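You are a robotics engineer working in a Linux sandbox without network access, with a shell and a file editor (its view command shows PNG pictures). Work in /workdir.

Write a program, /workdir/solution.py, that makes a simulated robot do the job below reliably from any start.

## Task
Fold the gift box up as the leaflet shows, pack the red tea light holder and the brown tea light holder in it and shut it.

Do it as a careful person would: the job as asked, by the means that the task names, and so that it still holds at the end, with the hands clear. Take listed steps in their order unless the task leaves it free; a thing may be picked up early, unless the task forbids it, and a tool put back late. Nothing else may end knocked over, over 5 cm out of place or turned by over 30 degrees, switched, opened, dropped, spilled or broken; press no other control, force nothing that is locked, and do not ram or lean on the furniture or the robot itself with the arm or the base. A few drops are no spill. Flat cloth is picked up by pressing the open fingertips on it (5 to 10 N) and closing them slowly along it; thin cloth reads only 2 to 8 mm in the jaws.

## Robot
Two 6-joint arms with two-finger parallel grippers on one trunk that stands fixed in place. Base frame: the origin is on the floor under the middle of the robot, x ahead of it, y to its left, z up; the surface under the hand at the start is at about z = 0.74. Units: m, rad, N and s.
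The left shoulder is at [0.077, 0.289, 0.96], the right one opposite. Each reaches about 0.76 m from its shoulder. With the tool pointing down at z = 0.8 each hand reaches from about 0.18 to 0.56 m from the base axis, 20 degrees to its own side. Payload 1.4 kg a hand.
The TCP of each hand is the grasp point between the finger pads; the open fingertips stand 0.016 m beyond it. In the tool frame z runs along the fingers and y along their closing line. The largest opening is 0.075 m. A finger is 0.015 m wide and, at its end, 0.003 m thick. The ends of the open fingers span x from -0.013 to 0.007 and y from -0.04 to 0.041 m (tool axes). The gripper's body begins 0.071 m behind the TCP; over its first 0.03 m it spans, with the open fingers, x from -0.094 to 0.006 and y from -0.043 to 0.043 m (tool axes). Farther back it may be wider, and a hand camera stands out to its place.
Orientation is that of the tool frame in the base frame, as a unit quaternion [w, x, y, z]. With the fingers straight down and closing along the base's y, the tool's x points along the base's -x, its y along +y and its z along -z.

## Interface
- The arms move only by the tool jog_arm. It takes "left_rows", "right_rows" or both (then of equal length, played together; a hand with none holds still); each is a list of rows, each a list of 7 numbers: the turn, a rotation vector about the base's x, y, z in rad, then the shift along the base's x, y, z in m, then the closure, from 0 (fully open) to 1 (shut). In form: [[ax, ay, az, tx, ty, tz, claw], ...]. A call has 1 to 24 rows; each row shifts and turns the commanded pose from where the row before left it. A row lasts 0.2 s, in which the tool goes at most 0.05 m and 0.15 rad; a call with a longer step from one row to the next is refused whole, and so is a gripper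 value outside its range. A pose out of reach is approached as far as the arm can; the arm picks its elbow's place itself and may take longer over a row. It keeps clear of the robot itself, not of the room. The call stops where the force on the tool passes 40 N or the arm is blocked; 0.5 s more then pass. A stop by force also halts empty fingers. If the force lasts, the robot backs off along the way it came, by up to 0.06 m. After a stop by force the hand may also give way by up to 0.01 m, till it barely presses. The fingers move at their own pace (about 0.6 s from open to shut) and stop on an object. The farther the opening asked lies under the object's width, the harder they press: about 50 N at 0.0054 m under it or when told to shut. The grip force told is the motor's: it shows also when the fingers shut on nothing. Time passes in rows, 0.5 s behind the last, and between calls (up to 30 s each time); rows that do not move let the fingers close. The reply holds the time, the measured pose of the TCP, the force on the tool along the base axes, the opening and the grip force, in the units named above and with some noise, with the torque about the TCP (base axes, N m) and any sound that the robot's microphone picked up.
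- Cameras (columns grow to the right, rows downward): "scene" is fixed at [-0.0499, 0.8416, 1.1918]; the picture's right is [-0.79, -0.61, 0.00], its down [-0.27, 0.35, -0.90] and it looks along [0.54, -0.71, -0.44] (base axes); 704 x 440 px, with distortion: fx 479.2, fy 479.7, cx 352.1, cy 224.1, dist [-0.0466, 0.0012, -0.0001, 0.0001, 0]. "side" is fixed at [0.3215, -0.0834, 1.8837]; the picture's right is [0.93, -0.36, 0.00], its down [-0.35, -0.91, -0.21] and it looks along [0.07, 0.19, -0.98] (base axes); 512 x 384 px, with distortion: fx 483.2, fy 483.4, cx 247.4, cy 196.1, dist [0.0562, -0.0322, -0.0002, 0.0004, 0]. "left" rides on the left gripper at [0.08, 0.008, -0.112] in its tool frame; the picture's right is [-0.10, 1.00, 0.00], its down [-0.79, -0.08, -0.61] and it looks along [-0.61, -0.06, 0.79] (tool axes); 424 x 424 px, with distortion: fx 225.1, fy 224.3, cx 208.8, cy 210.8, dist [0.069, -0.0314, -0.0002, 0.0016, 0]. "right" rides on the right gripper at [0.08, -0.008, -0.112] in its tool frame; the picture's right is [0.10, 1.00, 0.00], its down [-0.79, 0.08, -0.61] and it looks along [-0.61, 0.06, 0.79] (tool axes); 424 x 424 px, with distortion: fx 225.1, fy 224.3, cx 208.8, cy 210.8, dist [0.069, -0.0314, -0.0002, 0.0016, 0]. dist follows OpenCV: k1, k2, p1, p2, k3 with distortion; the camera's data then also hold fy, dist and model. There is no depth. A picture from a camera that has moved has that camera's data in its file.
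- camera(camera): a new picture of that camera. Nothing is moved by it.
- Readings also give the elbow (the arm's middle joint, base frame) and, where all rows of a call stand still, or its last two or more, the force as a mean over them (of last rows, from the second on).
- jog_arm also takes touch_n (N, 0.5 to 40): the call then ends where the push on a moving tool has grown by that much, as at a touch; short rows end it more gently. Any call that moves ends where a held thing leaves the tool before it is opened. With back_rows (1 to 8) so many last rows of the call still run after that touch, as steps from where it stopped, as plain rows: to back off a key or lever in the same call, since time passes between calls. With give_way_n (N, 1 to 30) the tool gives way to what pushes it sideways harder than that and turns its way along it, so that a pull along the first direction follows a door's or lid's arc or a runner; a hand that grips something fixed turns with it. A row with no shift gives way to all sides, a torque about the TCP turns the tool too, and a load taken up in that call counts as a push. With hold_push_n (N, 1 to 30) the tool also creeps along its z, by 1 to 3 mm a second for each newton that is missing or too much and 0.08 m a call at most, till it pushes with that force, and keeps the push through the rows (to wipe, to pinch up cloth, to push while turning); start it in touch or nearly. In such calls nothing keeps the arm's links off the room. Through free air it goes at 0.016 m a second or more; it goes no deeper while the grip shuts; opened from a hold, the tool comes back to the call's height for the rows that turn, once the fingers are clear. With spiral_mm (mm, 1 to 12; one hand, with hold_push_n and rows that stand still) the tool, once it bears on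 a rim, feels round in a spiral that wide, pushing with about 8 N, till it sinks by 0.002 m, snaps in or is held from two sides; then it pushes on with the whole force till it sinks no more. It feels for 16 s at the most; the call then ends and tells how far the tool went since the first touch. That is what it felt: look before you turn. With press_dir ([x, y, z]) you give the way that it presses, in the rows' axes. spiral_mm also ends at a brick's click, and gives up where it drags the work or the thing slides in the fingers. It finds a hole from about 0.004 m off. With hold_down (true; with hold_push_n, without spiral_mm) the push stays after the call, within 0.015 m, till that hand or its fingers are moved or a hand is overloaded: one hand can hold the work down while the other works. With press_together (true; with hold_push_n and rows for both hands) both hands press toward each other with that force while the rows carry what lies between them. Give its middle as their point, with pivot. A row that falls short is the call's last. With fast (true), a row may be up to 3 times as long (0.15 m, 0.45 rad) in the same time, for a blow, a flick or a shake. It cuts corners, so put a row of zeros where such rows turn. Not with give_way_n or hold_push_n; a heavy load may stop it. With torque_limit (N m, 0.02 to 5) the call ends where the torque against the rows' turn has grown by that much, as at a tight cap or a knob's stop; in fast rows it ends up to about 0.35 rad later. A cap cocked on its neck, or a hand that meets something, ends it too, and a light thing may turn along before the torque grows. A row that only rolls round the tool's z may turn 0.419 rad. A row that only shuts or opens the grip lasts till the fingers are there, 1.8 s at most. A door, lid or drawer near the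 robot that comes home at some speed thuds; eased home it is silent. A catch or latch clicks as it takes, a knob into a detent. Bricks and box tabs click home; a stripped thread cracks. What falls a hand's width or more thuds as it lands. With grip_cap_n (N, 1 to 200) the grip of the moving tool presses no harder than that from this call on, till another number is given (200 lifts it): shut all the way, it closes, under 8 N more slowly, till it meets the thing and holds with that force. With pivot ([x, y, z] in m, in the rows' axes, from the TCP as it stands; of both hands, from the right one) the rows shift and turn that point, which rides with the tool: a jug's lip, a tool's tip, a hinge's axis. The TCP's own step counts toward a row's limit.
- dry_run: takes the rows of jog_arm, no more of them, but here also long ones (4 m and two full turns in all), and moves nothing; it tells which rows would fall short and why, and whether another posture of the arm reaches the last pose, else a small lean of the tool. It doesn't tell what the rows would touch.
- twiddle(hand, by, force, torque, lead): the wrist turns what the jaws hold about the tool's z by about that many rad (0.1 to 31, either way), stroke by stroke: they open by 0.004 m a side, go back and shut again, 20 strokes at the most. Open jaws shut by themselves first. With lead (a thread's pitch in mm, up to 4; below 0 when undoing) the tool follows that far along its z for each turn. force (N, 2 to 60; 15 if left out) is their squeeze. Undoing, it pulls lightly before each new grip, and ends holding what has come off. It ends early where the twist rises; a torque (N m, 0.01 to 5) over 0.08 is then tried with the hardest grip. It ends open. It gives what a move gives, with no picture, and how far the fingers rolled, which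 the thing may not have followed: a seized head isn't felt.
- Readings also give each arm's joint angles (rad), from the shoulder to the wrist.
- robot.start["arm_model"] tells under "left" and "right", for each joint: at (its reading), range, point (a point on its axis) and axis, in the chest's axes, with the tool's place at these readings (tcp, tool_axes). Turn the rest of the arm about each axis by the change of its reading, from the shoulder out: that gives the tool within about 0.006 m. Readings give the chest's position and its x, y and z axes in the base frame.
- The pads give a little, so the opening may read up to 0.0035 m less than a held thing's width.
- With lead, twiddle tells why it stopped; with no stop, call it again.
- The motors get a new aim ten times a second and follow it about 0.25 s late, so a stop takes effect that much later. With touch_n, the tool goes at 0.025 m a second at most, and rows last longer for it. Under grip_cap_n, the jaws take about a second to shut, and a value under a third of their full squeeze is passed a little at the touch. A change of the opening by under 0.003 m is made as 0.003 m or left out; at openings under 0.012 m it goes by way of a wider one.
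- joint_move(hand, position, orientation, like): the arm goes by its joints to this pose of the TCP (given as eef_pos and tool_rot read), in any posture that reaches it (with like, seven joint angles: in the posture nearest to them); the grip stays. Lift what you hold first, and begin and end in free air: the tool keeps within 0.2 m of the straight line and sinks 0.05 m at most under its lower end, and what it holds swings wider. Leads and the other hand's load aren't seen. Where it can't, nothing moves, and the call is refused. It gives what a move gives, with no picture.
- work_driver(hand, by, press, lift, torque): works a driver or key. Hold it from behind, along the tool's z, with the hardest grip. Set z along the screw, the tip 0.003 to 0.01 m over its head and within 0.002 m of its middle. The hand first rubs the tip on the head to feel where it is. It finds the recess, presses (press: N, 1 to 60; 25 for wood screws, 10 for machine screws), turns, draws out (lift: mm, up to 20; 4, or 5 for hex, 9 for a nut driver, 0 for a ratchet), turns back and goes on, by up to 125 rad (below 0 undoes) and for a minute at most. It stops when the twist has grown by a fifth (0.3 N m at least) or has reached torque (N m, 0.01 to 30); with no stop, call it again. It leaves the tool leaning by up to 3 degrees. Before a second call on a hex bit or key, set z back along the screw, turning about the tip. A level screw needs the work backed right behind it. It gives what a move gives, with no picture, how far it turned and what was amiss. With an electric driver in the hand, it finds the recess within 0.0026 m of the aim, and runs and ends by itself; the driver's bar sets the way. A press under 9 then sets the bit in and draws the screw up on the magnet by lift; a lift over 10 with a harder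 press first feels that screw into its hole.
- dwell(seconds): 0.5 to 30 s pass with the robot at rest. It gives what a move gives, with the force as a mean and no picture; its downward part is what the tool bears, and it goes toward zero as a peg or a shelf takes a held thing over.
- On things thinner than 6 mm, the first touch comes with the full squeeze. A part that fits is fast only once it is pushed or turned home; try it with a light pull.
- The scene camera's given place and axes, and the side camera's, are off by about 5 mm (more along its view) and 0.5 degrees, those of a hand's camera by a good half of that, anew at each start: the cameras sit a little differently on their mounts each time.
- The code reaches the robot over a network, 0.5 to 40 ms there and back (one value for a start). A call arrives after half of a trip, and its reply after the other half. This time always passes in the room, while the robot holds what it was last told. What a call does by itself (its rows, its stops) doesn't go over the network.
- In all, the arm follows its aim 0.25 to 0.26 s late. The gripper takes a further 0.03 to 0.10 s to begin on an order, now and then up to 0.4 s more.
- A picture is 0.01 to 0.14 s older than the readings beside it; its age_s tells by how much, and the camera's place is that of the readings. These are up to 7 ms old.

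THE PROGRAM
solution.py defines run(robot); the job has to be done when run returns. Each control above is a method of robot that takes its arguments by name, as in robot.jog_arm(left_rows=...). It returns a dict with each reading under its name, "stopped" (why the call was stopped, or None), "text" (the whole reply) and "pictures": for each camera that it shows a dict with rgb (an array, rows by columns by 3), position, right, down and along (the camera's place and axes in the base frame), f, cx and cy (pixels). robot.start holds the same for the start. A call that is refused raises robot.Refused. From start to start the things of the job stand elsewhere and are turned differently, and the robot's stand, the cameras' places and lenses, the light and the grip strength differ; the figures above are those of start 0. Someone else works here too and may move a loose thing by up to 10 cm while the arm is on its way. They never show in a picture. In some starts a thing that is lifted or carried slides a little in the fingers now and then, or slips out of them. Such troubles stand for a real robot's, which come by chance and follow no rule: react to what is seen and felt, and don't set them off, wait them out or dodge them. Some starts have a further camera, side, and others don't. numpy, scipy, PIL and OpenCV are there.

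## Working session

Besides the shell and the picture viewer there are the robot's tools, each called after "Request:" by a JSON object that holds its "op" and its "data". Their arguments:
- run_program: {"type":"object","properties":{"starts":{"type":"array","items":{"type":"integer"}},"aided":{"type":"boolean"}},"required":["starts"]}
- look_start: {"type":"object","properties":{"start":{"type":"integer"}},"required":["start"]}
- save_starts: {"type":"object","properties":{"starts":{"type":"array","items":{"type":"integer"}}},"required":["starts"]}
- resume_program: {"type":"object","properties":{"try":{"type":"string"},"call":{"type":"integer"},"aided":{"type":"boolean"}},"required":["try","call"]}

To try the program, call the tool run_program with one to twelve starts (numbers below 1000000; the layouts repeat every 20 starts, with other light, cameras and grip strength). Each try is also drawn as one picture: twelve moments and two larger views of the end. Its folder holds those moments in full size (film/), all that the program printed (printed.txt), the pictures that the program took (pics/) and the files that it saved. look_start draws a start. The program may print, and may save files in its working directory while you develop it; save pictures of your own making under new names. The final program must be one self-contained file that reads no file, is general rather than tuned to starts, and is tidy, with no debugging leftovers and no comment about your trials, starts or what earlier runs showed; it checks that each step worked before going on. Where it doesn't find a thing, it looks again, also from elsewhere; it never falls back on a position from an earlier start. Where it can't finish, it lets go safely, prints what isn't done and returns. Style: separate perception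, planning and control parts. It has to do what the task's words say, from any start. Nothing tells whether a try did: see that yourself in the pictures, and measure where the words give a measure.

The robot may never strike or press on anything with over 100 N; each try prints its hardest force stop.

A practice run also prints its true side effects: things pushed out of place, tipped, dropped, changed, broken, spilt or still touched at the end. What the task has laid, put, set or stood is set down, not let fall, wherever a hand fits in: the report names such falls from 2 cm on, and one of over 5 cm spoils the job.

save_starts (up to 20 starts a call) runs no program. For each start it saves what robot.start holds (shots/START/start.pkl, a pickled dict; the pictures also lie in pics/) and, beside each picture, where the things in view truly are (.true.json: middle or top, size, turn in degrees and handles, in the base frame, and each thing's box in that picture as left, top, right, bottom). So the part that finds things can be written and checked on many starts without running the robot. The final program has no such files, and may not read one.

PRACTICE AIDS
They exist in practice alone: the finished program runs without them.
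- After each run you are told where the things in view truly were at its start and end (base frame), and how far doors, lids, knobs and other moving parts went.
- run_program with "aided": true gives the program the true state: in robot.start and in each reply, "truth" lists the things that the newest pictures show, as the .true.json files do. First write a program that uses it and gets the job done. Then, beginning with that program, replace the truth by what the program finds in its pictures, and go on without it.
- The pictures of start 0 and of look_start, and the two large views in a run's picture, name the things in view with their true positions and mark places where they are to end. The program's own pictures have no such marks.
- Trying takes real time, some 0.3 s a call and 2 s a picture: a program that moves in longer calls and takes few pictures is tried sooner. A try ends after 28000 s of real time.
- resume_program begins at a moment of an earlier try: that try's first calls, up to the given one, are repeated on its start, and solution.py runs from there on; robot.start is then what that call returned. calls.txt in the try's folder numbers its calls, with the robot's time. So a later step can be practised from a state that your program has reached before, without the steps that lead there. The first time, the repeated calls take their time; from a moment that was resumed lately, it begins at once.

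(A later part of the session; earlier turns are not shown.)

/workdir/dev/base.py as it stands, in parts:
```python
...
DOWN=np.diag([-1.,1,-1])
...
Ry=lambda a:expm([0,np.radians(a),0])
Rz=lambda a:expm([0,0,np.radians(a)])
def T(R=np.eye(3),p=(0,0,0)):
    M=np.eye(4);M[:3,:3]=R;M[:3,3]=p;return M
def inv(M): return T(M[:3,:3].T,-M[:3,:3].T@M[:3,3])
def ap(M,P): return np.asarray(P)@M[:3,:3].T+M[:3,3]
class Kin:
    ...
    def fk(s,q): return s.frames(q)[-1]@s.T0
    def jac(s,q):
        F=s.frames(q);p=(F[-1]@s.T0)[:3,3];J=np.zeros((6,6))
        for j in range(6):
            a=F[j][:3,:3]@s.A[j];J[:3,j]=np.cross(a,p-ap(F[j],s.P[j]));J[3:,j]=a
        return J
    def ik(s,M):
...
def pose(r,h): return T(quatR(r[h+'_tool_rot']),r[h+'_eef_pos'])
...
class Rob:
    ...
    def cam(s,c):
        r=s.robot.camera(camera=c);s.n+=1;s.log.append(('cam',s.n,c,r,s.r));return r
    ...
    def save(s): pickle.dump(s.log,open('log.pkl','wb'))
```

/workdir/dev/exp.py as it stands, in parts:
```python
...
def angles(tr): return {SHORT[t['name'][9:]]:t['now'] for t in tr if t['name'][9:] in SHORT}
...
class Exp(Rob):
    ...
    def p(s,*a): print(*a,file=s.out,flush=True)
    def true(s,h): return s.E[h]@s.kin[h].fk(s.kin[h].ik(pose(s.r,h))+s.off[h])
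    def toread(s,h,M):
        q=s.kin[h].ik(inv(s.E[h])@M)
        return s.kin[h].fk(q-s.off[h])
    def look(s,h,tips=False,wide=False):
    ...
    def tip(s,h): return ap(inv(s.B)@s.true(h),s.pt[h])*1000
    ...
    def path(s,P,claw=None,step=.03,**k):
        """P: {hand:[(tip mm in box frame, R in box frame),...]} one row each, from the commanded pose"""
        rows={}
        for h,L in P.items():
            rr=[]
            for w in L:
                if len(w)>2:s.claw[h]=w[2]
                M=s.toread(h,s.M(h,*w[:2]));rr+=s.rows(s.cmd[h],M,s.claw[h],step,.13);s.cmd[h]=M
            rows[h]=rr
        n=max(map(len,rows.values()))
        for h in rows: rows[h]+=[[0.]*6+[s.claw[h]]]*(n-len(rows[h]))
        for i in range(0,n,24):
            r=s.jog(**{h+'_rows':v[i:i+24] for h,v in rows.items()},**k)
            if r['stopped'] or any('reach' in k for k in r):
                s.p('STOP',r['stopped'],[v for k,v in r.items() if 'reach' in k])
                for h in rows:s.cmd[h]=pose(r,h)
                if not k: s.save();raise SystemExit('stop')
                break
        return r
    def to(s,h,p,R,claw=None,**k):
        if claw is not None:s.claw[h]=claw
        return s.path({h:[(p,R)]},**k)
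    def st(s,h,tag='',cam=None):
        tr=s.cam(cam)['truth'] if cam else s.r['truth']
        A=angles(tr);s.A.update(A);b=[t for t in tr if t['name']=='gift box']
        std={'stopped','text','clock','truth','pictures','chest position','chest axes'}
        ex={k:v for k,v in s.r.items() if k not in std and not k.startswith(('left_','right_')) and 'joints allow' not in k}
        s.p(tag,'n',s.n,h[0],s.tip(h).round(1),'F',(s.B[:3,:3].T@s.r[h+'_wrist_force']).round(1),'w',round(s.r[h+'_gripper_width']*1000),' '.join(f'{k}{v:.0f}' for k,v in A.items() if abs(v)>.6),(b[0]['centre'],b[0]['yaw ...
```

```bash
cd /workdir
python3 - <<'EOF'
import re
s=open('/workdir/dev/exp.py').read()
s=s.replace('''    def toread(s,h,M):
        q=s.kin[h].ik(inv(s.E[h])@M)
        return s.kin[h].fk(q-s.off[h])''','''    def toread(s,h,M,W=None):
        K=s.kin[h];q=K.ik(inv(s.E[h])@M)
        if W is not None:
            W=np.r_[W,0,0,0][:6];f=s.B[:3,:3]@W[:3];t=s.B[:3,:3]@W[3:]+np.cross(M[:3,:3]@s.pt[h],f)
            q=q+K.jac(q).T@np.r_[f,t]/KP
        return K.fk(q-s.off[h])
    def wrench(s,h):
        K=s.kin[h];q=K.ik(pose(s.r,h));tau=KP*(K.ik(s.cmd[h])-q);W=np.linalg.solve(K.jac(q+s.off[h]).T,tau)
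        t=W[3:]-np.cross(s.true(h)[:3,:3]@s.pt[h],W[:3]);R=s.B[:3,:3].T
        return R@W[:3],R@t''')
s=s.replace("TIP=np","KP=np.array([80,80,80,10,10,10.])\nTIP=np")
s=s.replace('''                if len(w)>2:s.claw[h]=w[2]
                M=s.toread(h,s.M(h,*w[:2]));''','''                if len(w)>3:s.claw[h]=w[3]
                M=s.toread(h,s.M(h,*w[:2]),w[2] if len(w)>2 else None);''')
s=s.replace('''def to(s,h,p,R,claw=None,**k):''','''def to(s,h,p,R,W=None,claw=None,**k):''').replace("s.path({h:[(p,R)]},**k)","s.path({h:[(p,R,W)]},**k)")
s=s.replace("""'F',(s.B[:3,:3].T@s.r[h+'_wrist_force']).round(1),""","""'F',s.wrench(h)[0].round(1),s.wrench(h)[1].round(2),'|F|',round(np.linalg.norm(s.r[h+'_wrist_force'])),""")
s=s.replace("""(b[0]['centre'],b[0]['yaw'],b[0]['tilt']) if b else ''""","""(ap(inv(s.B),b[0]['centre'])*1000).round().astype(int) if b else ''""")
s=s.replace("if not k: s.save()","if not set(k)-{'grip_cap_n'}: s.save()")
open('/workdir/dev/exp.py','w').write(s)
EOF
cat > solution.py <<'EOF'
import sys; sys.path.insert(0,'/workdir/dev')
from exp import *
def run(robot):
    b=Exp(robot);L,R='left','right'
    b.to(L,(-40,230,170),DOWN);b.look(L,wide=True);b.to(L,(-40,230,100),DOWN);b.look(L,tips=True)
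    R0=Rz(-90)@DOWN
    def W(w,s=-1): b.pt[L]=np.array([0,s*w/2000,.016])
    def roll():
        M=inv(b.B)@b.true(L);return round(np.degrees(np.arcsin(-M[2,1])),1)
    def st(tag,cam=None): b.st(L,f'{tag} roll {roll()} g {b.r["left_grasp_force"]}',cam)
    w=lambda:b.r['left_gripper_width']*1000
    C=lambda w:float(np.clip(1-w/75,0,1))
    xb=70;w0=122.5-xb;y=215
    W(w0+7);b.to(L,(xb,215,70),R0,claw=C(w0+7));b.look(L,wide=True);st('free')
    Rl=Ry(3)@R0
    b.to(L,(xb,y,20),Rl);b.look(L);st('free');b.to(L,(xb,y,1.5),Rl,(0,0,-3),step=.005);st('touch')
    b.to(L,(xb,y,1.5),Rl,(0,0,-28,0,.1,0),step=.004);st('press');b.look(L);st('looked')
    W(w0);b.to(L,(xb,y,1.5),Rl,(0,0,-28,0,.05,0),claw=C(w0-4),grip_cap_n=16,step=.002);st('squeeze')
    b.to(L,(xb,y,1.5),Rl,(-6,0,-28,0,.05,0),step=.004);st('push')
    for a in(0,-3,-6,-10,-15,-20,-30,-40):
        x=b.tip(L)[0];th=b.A['RW']
        W(w());b.to(L,(x,y,1.5),Ry(a)@R0,(-6,0,-28,0,-min(.4,abs(a-3)*.03),0),claw=C(w()-5),step=.004);st(f'a{a}','left' if a in(0,-20,-40) else None)
        if b.r['left_grasp_force']<2:b.save();return
    for a in(-33,-26,-19,-12,-5,0,0):
        x=b.tip(L)[0];W(w());b.to(L,(x,y,1.5),Ry(a)@R0,(0,0,-20,0,-.3,0),claw=C(w()-14),step=.004);st(f'b{a}','left' if a in(-19,0) else None)
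    def free():
        W(0);b.to(L,(x,y,3),R0,step=.004);b.to(L,(x,y,5),R0,claw=0,step=.004);st('open','left');robot.dwell(seconds=10);b.n+=1;st('10s','left')
        b.to(L,(x,y,5),R0,claw=1,grip_cap_n=40);b.to(L,(x,y,1.5),R0,(0,0,-8),step=.004);st('pinch')
    free()
    for A in((-10,-20),(-20,-30,-40)):
        for a in A:
            b.to(L,(x,y,1.5),Ry(a)@R0,(0,0,-8,0,-.3,0),step=.004);st(f'c{a}')
        free()
    b.to(L,(x,y,1.5),Ry(-40)@R0,(0,0,-8,0,-.3,0),step=.004);st('c40');robot.dwell(seconds=20);b.n+=1;st('c40')
    free()
    b.to(L,(x,y,5),R0,claw=0,step=.004)
    b.to(L,(x,y,80),R0,step=.01);st('up','side');b.cam('scene')
    b.save()
EOF
```

```text
(no output)
```

Request:
{"op": "run_program", "data": {"starts": [15], "aided": true}}

```text
start 15: the program crashed; ended at 30 s after 22 calls; force stops 0; side effects: gift lid is still touched; picture: runs/019_start15/film.png
truly, at the start (base frame, m): gift box middle [0.368, 0.016, 0.741], turned 3.0 degrees; tea light holder middle [0.296, -0.259, 0.749], turned -158.0 degrees; gift box inside top [0.368, 0.017, 0.743], turned 3.0 degrees; tea light holder middle [0.489, -0.215, 0.749], turned 74.0 degrees; gift box left side middle [0.257, 0.009, 0.741], turned to 0.0 degrees (shut 90.0, open 0.0); gift box inner wall middle [0.377, -0.144, 0.741], turned to 0.0 degrees (shut 90.0, open 0.0); maple band middle [0.325, -0.393, 0.746], turned -90.0 degrees; gift box left back ear middle [0.252, 0.114, 0.741], turned to 0.0 degrees (shut 90.0, open 0.0); mill head middle [0.435, -0.393, 0.759], turned -90.0 degrees; gift box wall top middle [0.376, -0.117, 0.741], turned to -0.0 degrees (shut 90.0, open 0.0); gift box left front ear middle [0.264, -0.098, 0.741], turned to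 -0.0 degrees (shut 90.0, open 0.0); gift box back wall middle [0.362, 0.121, 0.741], turned to -0.0 degrees (shut 90.0, open 0.0); gift box front wall middle [0.374, -0.09, 0.741], turned to -0.0 degrees (shut 90.0, open 0.0); gift box left lid wing middle [0.256, 0.219, 0.741], turned to 0.0 degrees (shut 90.0, open 0.0); mill collar middle [0.355, -0.488, 0.748], turned -90.0 degrees; gift box right front ear middle [0.484, -0.085, 0.741], turned to -0.0 degrees (shut 90.0, open 0.0)
truly, at the end (base frame, m): gift box middle [0.369, 0.016, 0.742], turned 3.0 degrees; tea light holder middle [0.296, -0.259, 0.749], turned -158.0 degrees; gift box inside top [0.369, 0.018, 0.743], turned 3.0 degrees; tea light holder middle [0.489, -0.215, 0.749], turned 74.0 degrees; gift box right lid wing middle [0.458, 0.23, 0.746], turned to 14.1 degrees (shut 90.0, open 0.0); gift box lid middle [0.359, 0.222, 0.741], turned to 0.1 degrees (shut 90.0, open 0.0); gift box right back ear middle [0.474, 0.127, 0.742], turned to 0.0 degrees (shut 90.0, open 0.0); gift box lid flap middle [0.353, 0.318, 0.742], turned to 0.2 degrees (shut 90.0, open 0.0); gift box back wall middle [0.364, 0.122, 0.742], turned to -0.1 degrees (shut 90.0, open 0.0); gift box left lid wing middle [0.258, 0.22, 0.742], turned to 0.1 degrees (shut 90.0, open 0.0); pyramid post middle [0.39, 0.442, 0.8], turned -90.0 degrees; gift box right side middle [0.48, 0.022, 0.742], turned to 0.0 degrees (shut 90.0, open 0.0); gift box left back ear middle [0.254, 0.115, 0.742], turned to -0.0 degrees (shut 90.0, open 0.0); gift box inner wall middle [0.378, -0.144, 0.742], turned to -0.0 degrees (shut 90.0, open 0.0); maple band middle [0.325, -0.393, 0.746], turned -90.0 degrees; gift box leaflet middle [0.632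, 0.07, 0.887], turned -89.0 degrees
truly, parts that move: gift box left side turns from 90 (shut) to 0 (open) degrees: 0 at the start, 0 to 0 on the way, 0 at the end; gift box inner wall turns from 90 (shut) to 0 (open) degrees: 0 at the start, 0 to 0 on the way, -0 at the end; gift box left back ear turns from 90 (shut) to 0 (open) degrees: 0 at the start, 0 to 0 on the way, -0 at the end; gift box wall top turns from 90 (shut) to 0 (open) degrees: -0 at the start, -0 to -0 on the way, -0 at the end; gift box left front ear turns from 90 (shut) to 0 (open) degrees: -0 at the start, -0 to -0 on the way, -0 at the end; gift box back wall turns from 90 (shut) to 0 (open) degrees: -0 at the start, -0.1 to -0 on the way, -0.1 at the end; gift box front wall turns from 90 (shut) to 0 (open) degrees: -0 at the start, -0 to -0 on the way, -0 at the end; gift box left lid wing turns from 90 (shut) to 0 (open) degrees: 0 at the start, 0 to 0.1 on the way, 0.1 at the end
stop
```

```bash
cd /workdir; d=$(ls -d runs/* | tail -1); grep -v ^look $d/out.txt
```

```text
mount left [-2.5982  0.6266  2.7278] 0.15199130560068852
free roll 0.6 g 0.0 n 6 l [ 66.9 214.8  66.6] F [ 2.8 -1.1 -1.3] [0.34 0.72 0.02] |F| 1 w 59  [0 0 0] 
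free roll 2.7 g 0.1 n 8 l [ 69.1 214.   22. ] F [ 1.6  0.1 -1.2] [-0.    0.4   0.04] |F| 9 w 59  [0 0 0] 
touch roll 2.8 g 0.1 n 9 l [ 70.3 212.8   4.1] F [ 0.7  0.7 -4.2] [-0.07  0.16  0.03] |F| 4 w 59  [0 0 0] 
press roll 3.0 g 0.1 n 10 l [ 69.7 211.4   2.8] F [ -0.4   1.4 -28.6] [-0.24 -0.04 -0.09] |F| 29 w 58  [0 0 1] 
squeeze roll 2.6 g 13.5 n 12 l [ 73.3 213.3   2.5] F [ -5.4   1.6 -28.2] [-0.41 -1.37 -0.25] |F| 27 w 51  [2 0 1] 
push roll 3.3 g 12.8 n 13 l [ 68.2 213.1   2.1] F [ -5.8   0.7 -28.3] [-0.11  0.08 -0.04] |F| 28 w 51  [2 0 1] 
a0 roll 0.6 g 15.6 n 15 l [ 65.8 213.4  -0.2] F [ -9.1   1.5 -27.1] [-0.35 -0.92 -0.16] |F| 26 w 50 RW4 [2 0 1] 
a-3 roll -2.6 g 14.2 n 16 l [ 66.  213.7   1.2] F [-11.1   0.7 -27.8] [-0.2  -1.54 -0.18] |F| 28 w 50 RW8 [2 0 1] 
a-6 roll -5.5 g 13.9 n 17 l [ 65.  214.3   0.5] F [ -7.3  -0.7 -27.7] [ 0.16 -0.6  -0.04] |F| 28 w 50 RW12 [2 0 1] 
a-10 roll -9.8 g 14.5 n 18 l [ 64.2 214.7   0.1] F [ -6.1  -0.5 -27.4] [ 0.12 -0.39 -0.01] |F| 25 w 50 RW18 [2 0 1] 
a-15 roll -14.0 g 12.1 n 19 l [ 62.2 215.8  -1.8] F [-11.9   0.7 -26. ] [-0.28 -1.84 -0.25] |F| 24 w 49 RW24 [2 0 1] 
a-20 roll -19.7 g 10.5 n 21 l [ 62.3 216.1  -2.1] F [ -9.7  -0.2 -24.9] [-0.1  -1.05 -0.13] |F| 24 w 46 RW30 [2 0 1] 
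STOP stopped in row 8 (left hand): the arm was blocked (hand on something outside); the commanded pose is now the measured one []
```

```bash
cd /workdir; python3 - <<'EOF'
s=open('/workdir/dev/exp.py').read()
s=s.replace('''W=np.linalg.solve(K.jac(q+s.off[h]).T,tau)
        t=W[3:]-np.cross(s.true(h)[:3,:3]@s.pt[h],W[:3]);R=s.B[:3,:3].T
        return R@W[:3],R@t''','''J=K.jac(q+s.off[h])
        A=J[:3].T+np.cross(J[3:].T,s.true(h)[:3,:3]@s.pt[h]);w=1/np.array([.4,.7,.5,.06,.06,.08])
        f=np.linalg.lstsq(A*w[:,None],tau*w,rcond=None)[0]
        return s.B[:3,:3].T@f,tau-A@f''')
s=s.replace("""s.wrench(h)[1].round(2),""","""'lag',round(1000*np.linalg.norm(s.cmd[h][:3,3]-pose(s.r,h)[:3,3])),""")
s=s.replace("s.p('STOP',","s.p('STOP',[round(1000*np.linalg.norm(s.cmd[h][:3,3]-pose(r,h)[:3,3])) for h in rows],")
open('/workdir/dev/exp.py','w').write(s)
s=open('/workdir/solution.py').read()
s=s.replace("""        x=b.tip(L)[0];th=b.A['RW']
        W(w());b.to(L,(x,y,1.5),Ry(a)@R0,(-6,0,-28,0,-min(.4,abs(a-3)*.03),0)""","""        W(w());x=b.tip(L)[0];th=b.A['RW']
        b.to(L,(x,y,1.5),Ry(a)@R0,(-5 if a>-25 else -2,0,-28 if a>-25 else -22,0,-min(.3,abs(a-3)*.02),0)""")
s=s.replace("x=b.tip(L)[0];W(w());","W(w());x=b.tip(L)[0];").replace("(0,0,-20,0,-.3,0)","(0,0,-15,0,-.3,0)")
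open('/workdir/solution.py','w').write(s)
EOF
```

```text
(no output)
```

Request:
{"op": "run_program", "data": {"starts": [15], "aided": true}}

```text
start 15: the program ran to its end; ended at 29 s after 22 calls; force stops 0; side effects: gift lid is still touched; picture: runs/020_start15/film.png
truly, at the start (base frame, m): gift box middle [0.368, 0.016, 0.741], turned 3.0 degrees; tea light holder middle [0.296, -0.259, 0.749], turned -158.0 degrees; gift box inside top [0.368, 0.017, 0.743], turned 3.0 degrees; tea light holder middle [0.489, -0.215, 0.749], turned 74.0 degrees; gift box left side middle [0.257, 0.009, 0.741], turned to 0.0 degrees (shut 90.0, open 0.0); gift box inner wall middle [0.377, -0.144, 0.741], turned to 0.0 degrees (shut 90.0, open 0.0); maple band middle [0.325, -0.393, 0.746], turned -90.0 degrees; gift box left back ear middle [0.252, 0.114, 0.741], turned to 0.0 degrees (shut 90.0, open 0.0); mill head middle [0.435, -0.393, 0.759], turned -90.0 degrees; gift box wall top middle [0.376, -0.117, 0.741], turned to -0.0 degrees (shut 90.0, open 0.0); gift box left front ear middle [0.264, -0.098, 0.741], turned to -0.0 degrees (shut 90.0, open 0.0); gift box back wall middle [0.362, 0.121, 0.741], turned to -0.0 degrees (shut 90.0, open 0.0); gift box front wall middle [0.374, -0.09, 0.741], turned to -0.0 degrees (shut 90.0, open 0.0); gift box left lid wing middle [0.256, 0.219, 0.741], turned to 0.0 degrees (shut 90.0, open 0.0); mill collar middle [0.355, -0.488, 0.748], turned -90.0 degrees; gift box right front ear middle [0.484, -0.085, 0.741], turned to -0.0 degrees (shut 90.0, open 0.0)
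truly, at the end (base frame, m): gift box middle [0.37, 0.016, 0.742], turned 3.0 degrees; tea light holder middle [0.296, -0.259, 0.749], turned -158.0 degrees; gift box inside top [0.37, 0.018, 0.743], turned 3.0 degrees; tea light holder middle [0.489, -0.215, 0.749], turned 74.0 degrees; gift box right lid wing middle [0.459, 0.23, 0.745], turned to 10.7 degrees (shut 90.0, open 0.0); gift box lid middle [0.359, 0.222, 0.741], turned to 0.1 degrees (shut 90.0, open 0.0); gift box right back ear middle [0.475, 0.127, 0.742], turned to 0.0 degrees (shut 90.0, open 0.0); gift box lid flap middle [0.354, 0.318, 0.742], turned to 0.2 degrees (shut 90.0, open 0.0); gift box back wall middle [0.365, 0.122, 0.742], turned to -0.1 degrees (shut 90.0, open 0.0); gift box left lid wing middle [0.259, 0.22, 0.742], turned to 0.1 degrees (shut 90.0, open 0.0); pyramid post middle [0.39, 0.442, 0.8], turned -90.0 degrees; gift box right side middle [0.481, 0.022, 0.742], turned to 0.1 degrees (shut 90.0, open 0.0); gift box left back ear middle [0.254, 0.115, 0.742], turned to -0.0 degrees (shut 90.0, open 0.0); gift box inner wall middle [0.379, -0.144, 0.742], turned to -0.0 degrees (shut 90.0, open 0.0); maple band middle [0.325, -0.393, 0.746], turned -90.0 degrees; mill head middle [0.435, -0.393, 0.759], turned -90.0 degrees
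truly, parts that move: gift box left side turns from 90 (shut) to 0 (open) degrees: 0 at the start, 0 to 0 on the way, 0 at the end; gift box inner wall turns from 90 (shut) to 0 (open) degrees: 0 at the start, 0 to 0 on the way, -0 at the end; gift box left back ear turns from 90 (shut) to 0 (open) degrees: 0 at the start, 0 to 0 on the way, -0 at the end; gift box wall top turns from 90 (shut) to 0 (open) degrees: -0 at the start, -0 to -0 on the way, -0 at the end; gift box left front ear turns from 90 (shut) to 0 (open) degrees: -0 at the start, -0 to -0 on the way, -0 at the end; gift box back wall turns from 90 (shut) to 0 (open) degrees: -0 at the start, -0.1 to -0 on the way, -0.1 at the end; gift box front wall turns from 90 (shut) to 0 (open) degrees: -0 at the start, -0 to -0 on the way, -0 at the end; gift box left lid wing turns from 90 (shut) to 0 (open) degrees: 0 at the start, 0 to 0.1 on the way, 0.1 at the end
```

```bash
cd /workdir; d=$(ls -d runs/* | tail -1); grep -v ^look $d/out.txt
```

```text
mount left [-2.492   0.7312  2.8597] 0.246740972344071
free roll 0.6 g 0.0 n 6 l [ 67.  214.8  66.5] F [ 0.2  0.3 -1. ] lag 3 |F| 2 w 59  [0 0 0] 
free roll 3.1 g 0.1 n 8 l [ 66.8 214.9  20.9] F [ 0.2 -0.1 -0.9] lag 3 |F| 3 w 59  [0 0 0] 
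touch roll 2.8 g 0.1 n 9 l [ 70.4 213.9   3.6] F [-0.   0.2 -3.6] lag 10 |F| 5 w 59  [0 0 0] 
press roll 2.9 g 0.1 n 10 l [ 69.4 213.3   2.2] F [ -0.4   0.1 -27.9] lag 70 |F| 29 w 59  [0 0 1] 
squeeze roll 2.7 g 14.8 n 12 l [ 71.  213.7   1.9] F [ -0.2   0.1 -28.4] lag 69 |F| 27 w 51  [2 0 1] 
push roll 3.3 g 13.3 n 13 l [ 67.9 214.2   1.7] F [ -6.2   0.1 -28.3] lag 94 |F| 29 w 51  [2 0 1] 
a0 roll 0.1 g 13.0 n 15 l [ 68.  214.2   1.4] F [ -4.7   0.1 -27.3] lag 93 |F| 29 w 51 RW4 [2 0 1] 
a-3 roll -2.3 g 11.7 n 16 l [ 66.7 214.9   1.3] F [ -4.3   0.2 -28.4] lag 98 |F| 28 w 51 RW8 [2 0 1] 
a-6 roll -5.3 g 14.7 n 17 l [ 64.9 215.6   0.8] F [ -4.2   0.1 -27.4] lag 103 |F| 27 w 51 RW12 [2 0 1] 
a-10 roll -9.3 g 12.0 n 18 l [ 63.6 216.1  -0.5] F [ -4.1   0.1 -26.7] lag 111 |F| 26 w 50 RW17 [2 0 1] 
a-15 roll -14.4 g 12.4 n 19 l [ 62.  217.1  -1.5] F [ -4.4  -0.2 -25.5] lag 123 |F| 24 w 50 RW24 [2 0 1] 
a-20 roll -20.1 g 10.4 n 21 l [ 62.5 217.4  -2.3] F [ -5.5  -0.6 -23.9] lag 137 |F| 24 w 46 RW30 [2 0 1] 
a-30 roll -30.2 g 0.1 n 22 l [ 66.4 217.8  -0.8] F [ -3.6  -0.9 -17. ] lag 114 |F| 18 w 41 RW11 [2 0 1] 
```

```bash
cd /workdir; cat > solution.py <<'EOF'
import sys; sys.path.insert(0,'/workdir/dev')
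from exp import *
def run(robot):
    b=Exp(robot);L,R='left','right'
    b.to(L,(-40,230,170),DOWN);b.look(L,wide=True);b.to(L,(-40,230,100),DOWN);b.look(L,tips=True)
    R0=Rz(-90)@DOWN
    def W(w,s=-1): b.pt[L]=np.array([0,s*w/2000,.016])
    def roll():
        M=inv(b.B)@b.true(L);return round(np.degrees(np.arcsin(-M[2,1])),1)
    def st(tag,cam=None): b.st(L,f'{tag} roll {roll()} g {b.r["left_grasp_force"]}',cam)
    w=lambda:b.r['left_gripper_width']*1000
    C=lambda w:float(np.clip(1-w/75,0,1))
    xb=70;w0=122.5-xb;y=215
    W(w0+7);b.to(L,(xb,215,70),R0,claw=C(w0+7));b.look(L,wide=True)
    Rl=Ry(3)@R0
    b.to(L,(xb,y,20),Rl);b.look(L);b.to(L,(xb,y,1.5),Rl,(0,0,-3),step=.005)
    b.to(L,(xb,y,1.5),Rl,(0,0,-28,0,.1,0),step=.008);b.look(L)
    W(w0);b.to(L,(xb,y,1.5),Rl,(-3,0,-28,0,.05,0),claw=C(w0-4),grip_cap_n=16,step=.004);st('squeeze')
    for a in(-3,-10,-15,-20):
        W(w());x=b.tip(L)[0]
        b.to(L,(x,y,1.5),Ry(a)@R0,(-5,0,-28,0,-min(.3,abs(a-3)*.02),0),claw=C(w()-6),step=.008);st(f'a{a}')
    b.to(L,(x,y,1.5),Ry(a)@R0,(-3,0,-25,0,-.2,0),claw=C(w()+8),step=.008);st('rel')
    x=80
    for k in range(3):
        W(52);b.to(L,(x,y,2),Ry(1)@R0,(0,0,-3),claw=C(52),step=.01);b.to(L,(x,y,1.5),Ry(2)@R0,(0,0,-15),step=.01);st('set','left')
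        th=np.radians(b.A['RW']);w0=40*np.cos(th)+3
        W(w0);b.to(L,(x,y,1.5),Ry(1)@R0,(0,0,-18),claw=C(w0-5),grip_cap_n=11,step=.01);st('sq')
        for a in(-10,-20,-30,-40):
            W(w());b.to(L,(x+2,y,1.5),Ry(a)@R0,(0,0,-15,0,-.3,0),claw=C(w()-7),step=.008);st(f'a{a}')
        if b.A['RW']>95:break
        W(w()+20);b.to(L,(x,y,1.5),Ry(a+10)@R0,(0,0,-10),claw=C(w()+20),step=.008);st('rel')
        if b.A['RW']>45:break
    x=81
    def free():
        W(3);b.to(L,(x,y,3),R0,step=.008);b.to(L,(x,y,5),R0,claw=0,step=.004);st('open','left');robot.dwell(seconds=10);b.n+=1;st('10s','left')
        W(75);b.to(L,(x-5,y,3),R0);b.to(L,(x-2,y,1.5),R0,(0,0,-12),step=.004)
        for ww in(45,35,25,15,3): W(ww);b.to(L,(x,y,1.5),R0,(0,0,-12),claw=C(ww-3),grip_cap_n=40,step=.004);st('pinch')
    free();free()
    for A in((-10,-20),(-20,-30,-40)):
        for a in A:
            b.to(L,(x,y,1.5),Ry(a)@R0,(0,0,-8,0,-.3,0),step=.004);st(f'c{a}')
        free()
    b.to(L,(x,y,1.5),Ry(-40)@R0,(0,0,-8,0,-.3,0),step=.004);st('c40');robot.dwell(seconds=20);b.n+=1;st('c40')
    free()
    b.to(L,(x,y,5),R0,claw=0,step=.004)
    b.to(L,(x,y,80),R0,step=.01);st('up','side');b.cam('scene')
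    b.save()
EOF
```

```text
(no output)
```

Request:
{"op": "run_program", "data": {"starts": [15], "aided": true}}

```text
start 15: the program ran to its end; ended at 197 s after 115 calls; force stops 0; side effects: none; picture: runs/021_start15/film.png
truly, at the start (base frame, m): gift box middle [0.368, 0.016, 0.741], turned 3.0 degrees; tea light holder middle [0.296, -0.259, 0.749], turned -158.0 degrees; gift box inside top [0.368, 0.017, 0.743], turned 3.0 degrees; tea light holder middle [0.489, -0.215, 0.749], turned 74.0 degrees; gift box left side middle [0.257, 0.009, 0.741], turned to 0.0 degrees (shut 90.0, open 0.0); gift box inner wall middle [0.377, -0.144, 0.741], turned to 0.0 degrees (shut 90.0, open 0.0); maple band middle [0.325, -0.393, 0.746], turned -90.0 degrees; gift box left back ear middle [0.252, 0.114, 0.741], turned to 0.0 degrees (shut 90.0, open 0.0); mill head middle [0.435, -0.393, 0.759], turned -90.0 degrees; gift box wall top middle [0.376, -0.117, 0.741], turned to -0.0 degrees (shut 90.0, open 0.0); gift box left front ear middle [0.264, -0.098, 0.741], turned to -0.0 degrees (shut 90.0, open 0.0); gift box back wall middle [0.362, 0.121, 0.741], turned to -0.0 degrees (shut 90.0, open 0.0); gift box front wall middle [0.374, -0.09, 0.741], turned to -0.0 degrees (shut 90.0, open 0.0); gift box left lid wing middle [0.256, 0.219, 0.741], turned to 0.0 degrees (shut 90.0, open 0.0); mill collar middle [0.355, -0.488, 0.748], turned -90.0 degrees; gift box right front ear middle [0.484, -0.085, 0.741], turned to -0.0 degrees (shut 90.0, open 0.0)
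truly, at the end (base frame, m): gift box middle [0.367, 0.021, 0.742], turned 6.0 degrees; tea light holder middle [0.296, -0.259, 0.749], turned -158.0 degrees; gift box inside top [0.367, 0.023, 0.743], turned 6.0 degrees; tea light holder middle [0.489, -0.215, 0.749], turned 74.0 degrees; gift box right lid wing middle [0.434, 0.238, 0.759], turned to 74.8 degrees (shut 90.0, open 0.0); gift box lid middle [0.347, 0.226, 0.741], turned to 0.0 degrees (shut 90.0, open 0.0); gift box right back ear middle [0.467, 0.136, 0.742], turned to 0.2 degrees (shut 90.0, open 0.0); gift box lid flap middle [0.338, 0.322, 0.742], turned to 0.4 degrees (shut 90.0, open 0.0); gift box back wall middle [0.357, 0.126, 0.742], turned to -0.0 degrees (shut 90.0, open 0.0); gift box left lid wing middle [0.247, 0.22, 0.742], turned to 0.6 degrees (shut 90.0, open 0.0); pyramid post middle [0.39, 0.442, 0.8], turned -90.0 degrees; gift box right side middle [0.477, 0.032, 0.742], turned to 0.5 degrees (shut 90.0, open 0.0); gift box left back ear middle [0.247, 0.115, 0.742], turned to 0.1 degrees (shut 90.0, open 0.0); maple band middle [0.325, -0.393, 0.746], turned -90.0 degrees; gift box inner wall middle [0.383, -0.138, 0.742], turned to -0.0 degrees (shut 90.0, open 0.0); gift box leaflet middle [0.632, 0.07, 0.887], turned -89.0 degrees
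truly, parts that move: gift box left side turns from 90 (shut) to 0 (open) degrees: 0 at the start, 0 to 0 on the way, 0 at the end; gift box inner wall turns from 90 (shut) to 0 (open) degrees: 0 at the start, 0 to 0 on the way, -0 at the end; gift box left back ear turns from 90 (shut) to 0 (open) degrees: 0 at the start, 0 to 0.1 on the way, 0.1 at the end; gift box wall top turns from 90 (shut) to 0 (open) degrees: -0 at the start, -0 to -0 on the way, -0 at the end; gift box left front ear turns from 90 (shut) to 0 (open) degrees: -0 at the start, -0 to -0 on the way, -0 at the end; gift box back wall turns from 90 (shut) to 0 (open) degrees: -0 at the start, -0.3 to 0.1 on the way, -0 at the end; gift box front wall turns from 90 (shut) to 0 (open) degrees: -0 at the start, -0 to -0 on the way, -0 at the end; gift box left lid wing turns from 90 (shut) to 0 (open) degrees: 0 at the start, 0 to 0.6 on the way, 0.6 at the end
```

```bash
cd /workdir; d=$(ls -d runs/* | tail -1); grep -v ^look $d/out.txt
```

```text
mount left [-2.5098  0.6161  2.6203] 0.23869687565851905
squeeze roll 2.9 g 11.6 n 12 l [ 69.5 214.3   1.5] F [ -3.2  -0.  -27.6] lag 80 |F| 28 w 51 RW1 [2 0 1] 
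a-3 roll -2.0 g 14.1 n 13 l [ 67.1 214.8   0.7] F [ -4.4   0.3 -28.2] lag 97 |F| 29 w 51 RW8 [2 0 1] 
a-10 roll -9.0 g 14.9 n 14 l [ 63.5 216.4  -1.2] F [ -4.2   0.  -26.4] lag 109 |F| 27 w 50 RW18 [2 0 1] 
a-15 roll -14.5 g 14.5 n 15 l [ 62.1 217.   -2.3] F [ -4.8  -0.3 -24.3] lag 122 |F| 26 w 50 RW25 [2 0 1] 
a-20 roll -19.7 g 9.9 n 16 l [ 61.6 217.8  -3.9] F [ -6.1  -0.7 -21.8] lag 135 |F| 23 w 47 RW31 [2 0 1] 
rel roll -21.4 g 0.1 n 17 l [ 68.7 217.    0.6] F [ -4.3  -0.8 -20.7] lag 120 |F| 22 w 54 RW10 [2 0 1] 
set roll 1.5 g 0.2 n 20 l [ 78.9 214.6   2.9] F [ -0.2  -0.1 -13.5] lag 39 |F| 16 w 53 RW10 [2 0 1] 
sq roll 1.2 g 13.6 n 21 l [ 80.4 214.8   3. ] F [  0.2   0.3 -18.4] lag 48 |F| 17 w 47 RW11 [2 0 1] 
a-10 roll -8.6 g 10.0 n 22 l [ 76.4 215.9   2.5] F [  2.    0.5 -16. ] lag 39 |F| 18 w 46 RW23 [2 0 1] 
a-20 roll -18.9 g 2.5 n 23 l [ 76.2 216.    1.1] F [  1.7   0.5 -14.5] lag 50 |F| 15 w 40 RW26 [ 1 -1  1] 
a-30 roll -29.1 g 14.0 n 24 l [ 77.9 215.4   1.7] F [  2.1   0.6 -15.1] lag 66 |F| 16 w 37 RW32 [ 0 -1  1] 
a-40 roll -39.1 g 0.0 n 25 l [ 76.7 217.8   0.9] F [  1.7   0.3 -14.3] lag 74 |F| 17 w 30 RW12 [ 1 -1  1] 
rel roll -30.5 g 0.1 n 26 l [ 80.7 217.    2.6] F [-1.1 -0.3 -8.7] lag 52 |F| 9 w 49 RW12 [ 1 -1  1] 
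set roll 0.6 g 0.3 n 29 l [ 85.7 214.2   3. ] F [ -0.4  -0.  -14.6] lag 42 |F| 16 w 52 RW12 [ 1 -1  1] 
sq roll 0.5 g 2.9 n 30 l [ 82.7 212.4   2.7] F [  0.1   0.4 -18.2] lag 48 |F| 18 w 38 RW11 [ 1 -1  1] 
a-10 roll -9.9 g 12.9 n 31 l [ 83.2 214.1   2.4] F [  1.5   0.5 -15. ] lag 44 |F| 15 w 37 RW21 [ 1 -1  1] 
a-20 roll -19.6 g 11.9 n 32 l [ 81.5 214.3   2.6] F [  1.8   0.5 -15.3] lag 56 |F| 15 w 37 RW31 [ 1 -1  1] 
a-30 roll -29.3 g 10.3 n 33 l [ 80.  215.8   2.5] F [  2.    0.4 -14.9] lag 68 |F| 16 w 36 RW41 [ 1 -1  1] 
a-40 roll -39.4 g 9.9 n 34 l [ 78.7 217.    3.5] F [  2.7   0.4 -15.6] lag 78 |F| 16 w 36 RW51 [ 1 -1  1] 
rel roll -30.6 g 0.1 n 35 l [ 80.5 216.3   2.4] F [-0.7 -0.3 -9.6] lag 51 |F| 10 w 56 RW21 [ 1 -1  1] 
set roll 0.6 g 0.1 n 38 l [ 85.  214.    2.9] F [ -0.4   0.  -14.2] lag 42 |F| 16 w 53 RW20 [ 1 -1  1] 
sq roll 0.2 g 0.6 n 39 l [ 82.5 212.3   2.9] F [ -0.1   0.4 -17. ] lag 49 |F| 17 w 38 RW20 [ 1 -1  1] 
a-10 roll -9.9 g 10.0 n 40 l [ 82.1 214.1   2.3] F [  1.4   0.5 -15. ] lag 43 |F| 14 w 37 RW31 [ 1 -1  1] 
a-20 roll -19.8 g 7.6 n 41 l [ 80.8 214.7   2.2] F [  1.2   0.4 -14.2] lag 55 |F| 15 w 36 RW41 [ 1 -1  1] 
a-30 roll -29.7 g 19.4 n 42 l [ 79.5 215.6   2.4] F [  1.3   0.4 -14.2] lag 67 |F| 17 w 34 RW52 [ 1 -1  1] 
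a-40 roll -39.7 g 10.8 n 43 l [ 79.5 218.    3.7] F [  2.1   0.2 -15.1] lag 78 |F| 18 w 35 RW61 [ 1 -1  1] 
rel roll -30.6 g 0.0 n 44 l [ 80.5 216.7   2.4] F [-1.6 -0.3 -7.9] lag 51 |F| 8 w 54 RW28 [ 1 -1  1] 
open roll -0.4 g 0.0 n 47 l [ 80.4 217.2   5.7] F [-0.4 -0.4  1.2] lag 2 |F| 2 w 75 RW28 [-3 -2  1] 
10s roll -0.4 g 0.0 n 49 l [ 80.4 217.2   5.7] F [-0.4 -0.4  1.2] lag 2 |F| 2 w 75 RW28 [-3 -2  1] 
pinch roll 0.2 g 0.3 n 52 l [ 81.8 215.7   3.6] F [  0.3   0.2 -13. ] lag 34 |F| 12 w 42 RW14 [0 1 1] 
pinch roll -0.4 g 11.4 n 53 l [ 84.4 215.7   3.6] F [  0.    0.1 -12.4] lag 35 |F| 12 w 34 RW15 [0 1 1] 
pinch roll -2.1 g 11.3 n 54 l [ 91.7 215.2   7.9] F [ -0.2   0.1 -13.5] lag 43 |F| 14 w 24 RW23 [-1  2  1] 
pinch roll -3.3 g 31.2 n 55 l [ 97.1 215.6  11.7] F [ -0.4   0.  -14.3] lag 50 |F| 15 w 18 RW30 [-1  2  1] 
pinch roll -4.1 g 30.3 n 56 l [102.1 215.7  12.6] F [ -0.5  -0.  -14.2] lag 54 |F| 15 w 18 RW31 [-1  2  1] 
open roll -0.4 g 0.0 n 59 l [ 80.6 219.7   8.5] F [-0.2 -0.7  0.2] lag 6 |F| 1 w 75 RW27 [-3  1  1] 
10s roll -0.4 g 0.0 n 61 l [ 80.6 219.7   8.5] F [-0.2 -0.7  0.2] lag 6 |F| 1 w 75 RW27 [-3  1  1] 
pinch roll 1.7 g 0.8 n 64 l [ 74.2 215.1   2.9] F [  0.8   0.5 -13.3] lag 30 |F| 13 w 42 RW27 [-1  2  1] 
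pinch roll 0.5 g 7.7 n 65 l [ 79.2 215.4   3.5] F [  0.4   0.4 -12.3] lag 33 |F| 13 w 33 RW31 [-1  2  1] 
pinch roll -0.5 g 20.3 n 66 l [ 83.8 214.8   7.9] F [  0.4   0.5 -14.1] lag 39 |F| 15 w 25 RW40 [-2  2  1] 
pinch roll -0.6 g 23.4 n 67 l [ 85.9 215.7  15. ] F [  1.2   0.8 -17.8] lag 47 |F| 18 w 14 RW56 [-2  2  1] 
pinch roll 1.1 g 53.0 n 68 l [ 76.2 216.6  14.1] F [  1.8   0.9 -17.9] lag 43 |F| 18 w 2 RW88 [-3  3  1] 
c-10 roll -8.4 g 52.9 n 69 l [ 72.9 216.9  13.3] F [  4.7   1.4 -15.1] lag 30 |F| 16 w 2 RW98 [-3  3  1] 
c-20 roll -17.4 g 53.0 n 70 l [ 70.1 218.   12.3] F [  7.9   1.9 -18. ] lag 32 |F| 20 w 2 RW107 [-3  3  1] 
open roll 0.5 g 0.1 n 73 l [ 79.1 218.1   7.8] F [ 0.5 -0.1 -1.1] lag 5 |F| 1 w 75 RW53 [-5  3  1] 
10s roll 0.5 g 0.1 n 75 l [ 79.1 218.1   7.8] F [ 0.5 -0.1 -1.1] lag 5 |F| 1 w 75 RW53 [-5  3  1] 
pinch roll 1.5 g 0.5 n 78 l [ 76.1 215.8   3. ] F [  0.8   0.4 -13.3] lag 31 |F| 14 w 42 RW53 [-2  4  1] 
pinch roll 1.2 g 0.4 n 79 l [ 76.3 215.4   2.9] F [  0.7   0.5 -12.5] lag 31 |F| 14 w 32 RW53 [-1  4  1] 
pinch roll 1.2 g 1.0 n 80 l [ 76.8 216.    2.8] F [  0.7   0.5 -12.3] lag 32 |F| 13 w 22 RW58 [-1  4  1] 
pinch roll 1.2 g 2.2 n 81 l [ 75.9 217.5   2.6] F [  0.6   0.2 -12. ] lag 32 |F| 14 w 9 RW76 [0 4 1] 
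pinch roll 1.0 g 52.8 n 82 l [ 78.4 217.9   2.7] F [  0.6   0.2 -12.4] lag 33 |F| 12 w 2 RW89 [0 4 1] 
c-20 roll -18.7 g 52.7 n 83 l [ 76.3 219.    1.9] F [ 2.6  0.1 -8.9] lag 25 |F| 12 w 2 RW106 [0 4 1] 
c-30 roll -28.2 g 52.7 n 84 l [ 74.9 219.    2.3] F [ 4.   0.3 -9.6] lag 31 |F| 14 w 2 RW114 [0 4 1] 
c-40 roll -38.1 g 53.4 n 85 l [ 75.1 220.    4. ] F [ 4.9  0.1 -8.5] lag 38 |F| 18 w 3 RW123 [0 4 1] 
open roll -0.0 g 0.0 n 88 l [ 79.2 218.2   4.1] F [-0.4 -0.5  2.2] lag 4 |F| 1 w 75 RW65 [-1  5  0] 
10s roll -0.0 g 0.0 n 90 l [ 79.2 218.2   4.1] F [-0.4 -0.5  2.2] lag 4 |F| 1 w 75 RW65 [-1  5  0] 
pinch roll 1.6 g 0.6 n 93 l [ 74.2 215.1   3. ] F [  0.8   0.5 -12.7] lag 31 |F| 13 w 42 RW64 [2 6 1] 
pinch roll 1.4 g 0.0 n 94 l [ 74.5 215.7   2.8] F [  0.7   0.4 -12.4] lag 31 |F| 14 w 32 RW64 [3 7 1] 
pinch roll 1.3 g 0.8 n 95 l [ 75.2 216.    2.7] F [  0.7   0.4 -12.1] lag 31 |F| 14 w 22 RW70 [3 7 1] 
pinch roll 1.3 g 1.3 n 96 l [ 75.8 216.5   2.8] F [  0.7   0.3 -12.7] lag 32 |F| 14 w 12 RW83 [4 7 1] 
pinch roll 0.2 g 52.8 n 97 l [ 81.9 217.1   3.2] F [  0.3   0.1 -12.1] lag 35 |F| 14 w 2 RW89 [3 7 1] 
c40 roll -38.8 g 52.6 n 98 l [ 77.9 219.8   3.7] F [ 2.  -0.3 -6.3] lag 39 |F| 16 w 2 RW125 [3 7 1] 
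c40 roll -38.8 g 52.6 n 99 l [ 77.9 219.8   3.7] F [ 2.  -0.3 -6.3] lag 39 |F| 16 w 2 RW125 [3 7 1] 
open roll -0.0 g 0.2 n 102 l [ 80.1 217.8   4.3] F [-0.3 -0.4  1.6] lag 3 |F| 1 w 75 RW75 [1 8 1] 
10s roll -0.0 g 0.2 n 104 l [ 80.1 217.8   4.3] F [-0.3 -0.4  1.6] lag 3 |F| 1 w 75 RW75 [1 8 1] 
pinch roll 1.5 g 0.7 n 107 l [ 73.9 216.3   2.8] F [  0.7   0.3 -12.2] lag 30 |F| 15 w 43 RW75 [ 7 10  1] 
pinch roll 1.2 g 0.3 n 108 l [ 74.9 215.9   3. ] F [  0.6   0.3 -12.2] lag 31 |F| 13 w 32 RW75 [ 8 10  1] 
pinch roll 1.3 g 1.0 n 109 l [ 75.2 216.1   2.7] F [  0.7   0.4 -12.1] lag 31 |F| 13 w 22 RW83 [ 9 10  1] 
pinch roll 0.3 g 6.9 n 110 l [ 80.1 215.    2.9] F [  0.4   0.4 -12. ] lag 33 |F| 13 w 13 RW91 [ 8 10  1] 
pinch roll -1.0 g 53.1 n 111 l [ 87.4 214.7   3.2] F [ -0.2   0.2 -11.7] lag 38 |F| 13 w 2 RW91 [7 8 1] 
up roll 0.5 g 0.1 n 114 l [ 78.9 220.   74.8] F [-0.5 -1.1  3.3] lag 7 |F| 6 w 75 RW75 [-1  5  1] 
```

```bash
cd /workdir
tail -12 runs/021_start15/calls.txt | cut -c1-200; ls -la --time-style=full-iso runs/021_start15 runs/020_start15 | head -30
```

```text
104 184.3 s camera
105 185.1 s jog_arm
106 187.2 s jog_arm
107 188.8 s jog_arm
108 189.7 s jog_arm
109 190.6 s jog_arm
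110 191.6 s jog_arm
111 192.5 s jog_arm
112 195.1 s jog_arm
113 197.2 s jog_arm
114 197.2 s camera
115 197.3 s camera
runs/020_start15:
total 4772
drwxr-xr-x  4 agent agent    4096 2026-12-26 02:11:10.565436921 +0000 .
drwxr-xr-x 22 agent agent    4096 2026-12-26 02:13:23.497441779 +0000 ..
-rw-r--r--  1 agent agent     371 1970-01-01 00:00:00.000000000 +0000 calls.txt
drwxr-xr-x  2 agent agent    4096 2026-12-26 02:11:10.557436920 +0000 film
-rw-r--r--  1 agent agent  976656 1970-01-01 00:00:00.000000000 +0000 film.png
-rw-r--r--  1 agent agent 3874912 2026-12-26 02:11:02.314173294 +0000 log.pkl
-rw-r--r--  1 agent agent    1662 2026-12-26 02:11:02.309757754 +0000 out.txt
drwxr-xr-x  2 agent agent    4096 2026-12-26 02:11:01.373436585 +0000 pics
-rw-r--r--  1 agent agent       0 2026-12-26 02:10:45.941138290 +0000 printed.txt
-rw-r--r--  1 agent agent    2193 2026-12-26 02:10:45.675205195 +0000 solution.py

runs/021_start15:
total 12724
drwxr-xr-x  4 agent agent     4096 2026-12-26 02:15:05.013445490 +0000 .
drwxr-xr-x 22 agent agent     4096 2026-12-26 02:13:23.497441779 +0000 ..
-rw-r--r--  1 agent agent     2082 1970-01-01 00:00:00.000000000 +0000 calls.txt
drwxr-xr-x  2 agent agent     4096 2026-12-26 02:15:05.001445489 +0000 film
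-rw-r--r--  1 agent agent  1252998 1970-01-01 00:00:00.000000000 +0000 film.png
-rw-r--r--  1 agent agent 11741898 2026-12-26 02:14:59.193445277 +0000 log.pkl
-rw-r--r--  1 agent agent     7551 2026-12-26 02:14:58.529445253 +0000 out.txt
drwxr-xr-x  2 agent agent     4096 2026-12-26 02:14:59.178453225 +0000 pics
-rw-r--r--  1 agent agent        0 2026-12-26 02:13:23.782275242 +0000 printed.txt
-rw-r--r--  1 agent agent     2537 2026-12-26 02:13:23.505750518 +0000 solution.py
```

```bash
cd /workdir; cat > solution.py <<'EOF'
import sys; sys.path.insert(0,'/workdir/dev')
from exp import *
def run(robot):
    out=open('out.txt','w')
    def P(tag,r): print(tag,r['clock'],'RW',angles(r['truth']).get('RW'),'w',r['left_gripper_width'],'g',r['left_grasp_force'],r['left_eef_pos'],r['stopped'] or '',file=out,flush=True)
    ax=Rz(6)@np.array([0,1.,0])
    def roll(a,claw):
        n=int(abs(a)/7)+1;tipv=pose(last[0],'left')[:3,:3]@np.array([0,0,.016])
        r=robot.jog_arm(left_rows=[list(ax*np.radians(a)/n)+[0,0,0,claw]]*n,pivot=[float(x) for x in tipv]);last[0]=r;return r
    def grip(c):
        r=robot.jog_arm(left_rows=[[0]*6+[c]]*4);last[0]=r;return r
    robot.camera(camera='left')
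    last=[robot.jog_arm(left_rows=[[0,0,0,0,0,.002,1]]*4)];P('s',last[0])
    for hold in(0,0,30,60,120):
        P('bent',roll(-46,1))
        for i in range(hold//30): r=robot.dwell(seconds=30)
        P(f'hold {hold} back',roll(46,1));P('open',grip(.4));P('5s',robot.dwell(seconds=5))
        if hold==120: P('30s',robot.dwell(seconds=30));P('30s',robot.dwell(seconds=30))
        P('shut',grip(1))
EOF
```

```text
(no output)
```

Request:
{"op": "resume_program", "data": {"try": "021_start15", "call": 111, "aided": true}}

```text
start 15: the program ran to its end; ended at 537 s after 36 calls; force stops 0; side effects: gift right dust is still touched; picture: runs/022_start15/film.png
truly, at the start (base frame, m): gift box middle [0.368, 0.016, 0.741], turned 3.0 degrees; tea light holder middle [0.296, -0.259, 0.749], turned -158.0 degrees; gift box inside top [0.368, 0.017, 0.743], turned 3.0 degrees; tea light holder middle [0.489, -0.215, 0.749], turned 74.0 degrees; gift box left side middle [0.257, 0.009, 0.741], turned to 0.0 degrees (shut 90.0, open 0.0); gift box inner wall middle [0.377, -0.144, 0.741], turned to 0.0 degrees (shut 90.0, open 0.0); maple band middle [0.325, -0.393, 0.746], turned -90.0 degrees; gift box left back ear middle [0.252, 0.114, 0.741], turned to 0.0 degrees (shut 90.0, open 0.0); mill head middle [0.435, -0.393, 0.759], turned -90.0 degrees; gift box wall top middle [0.376, -0.117, 0.741], turned to -0.0 degrees (shut 90.0, open 0.0); gift box left front ear middle [0.264, -0.098, 0.741], turned to -0.0 degrees (shut 90.0, open 0.0); gift box back wall middle [0.362, 0.121, 0.741], turned to -0.0 degrees (shut 90.0, open 0.0); gift box front wall middle [0.374, -0.09, 0.741], turned to -0.0 degrees (shut 90.0, open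 0.0); gift box left lid wing middle [0.256, 0.219, 0.741], turned to 0.0 degrees (shut 90.0, open 0.0); mill collar middle [0.355, -0.488, 0.748], turned -90.0 degrees; gift box right front ear middle [0.484, -0.085, 0.741], turned to -0.0 degrees (shut 90.0, open 0.0)
truly, at the end (base frame, m): gift box middle [0.366, 0.021, 0.742], turned 4.0 degrees; tea light holder middle [0.296, -0.259, 0.749], turned -158.0 degrees; gift box inside top [0.366, 0.023, 0.743], turned 4.0 degrees; tea light holder middle [0.489, -0.215, 0.749], turned 74.0 degrees; gift box right lid wing middle [0.435, 0.235, 0.76], turned to 89.4 degrees (shut 90.0, open 0.0); gift box lid middle [0.353, 0.227, 0.741], turned to 0.1 degrees (shut 90.0, open 0.0); gift box right back ear middle [0.47, 0.133, 0.742], turned to 0.2 degrees (shut 90.0, open 0.0); gift box lid flap middle [0.347, 0.322, 0.742], turned to 0.3 degrees (shut 90.0, open 0.0); gift box back wall middle [0.36, 0.126, 0.742], turned to -0.1 degrees (shut 90.0, open 0.0); gift box left lid wing middle [0.253, 0.223, 0.742], turned to 1.1 degrees (shut 90.0, open 0.0); gift box right side middle [0.477, 0.028, 0.742], turned to 0.4 degrees (shut 90.0, open 0.0); gift box left back ear middle [0.249, 0.119, 0.742], turned to 0.1 degrees (shut 90.0, open 0.0); pyramid post middle [0.39, 0.442, 0.8], turned -90.0 degrees; gift box inner wall middle [0.377, -0.139, 0.742], turned to -0.0 degrees (shut 90.0, open 0.0); maple band middle [0.325, -0.393, 0.746], turned -90.0 degrees; mill head middle [0.435, -0.393, 0.759], turned -90.0 degrees
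truly, parts that move: gift box left side turns from 90 (shut) to 0 (open) degrees: 0 at the start, 0 to 0 on the way, 0 at the end; gift box inner wall turns from 90 (shut) to 0 (open) degrees: 0 at the start, 0 to 0 on the way, -0 at the end; gift box left back ear turns from 90 (shut) to 0 (open) degrees: 0 at the start, 0 to 0.2 on the way, 0.1 at the end; gift box wall top turns from 90 (shut) to 0 (open) degrees: -0 at the start, -0 to -0 on the way, -0 at the end; gift box left front ear turns from 90 (shut) to 0 (open) degrees: -0 at the start, -0 to -0 on the way, -0 at the end; gift box back wall turns from 90 (shut) to 0 (open) degrees: -0 at the start, -0.5 to 0.1 on the way, -0.1 at the end; gift box front wall turns from 90 (shut) to 0 (open) degrees: -0 at the start, -0 to -0 on the way, -0 at the end; gift box left lid wing turns from 90 (shut) to 0 (open) degrees: 0 at the start, 0 to 2.1 on the way, 1.1 at the end
```

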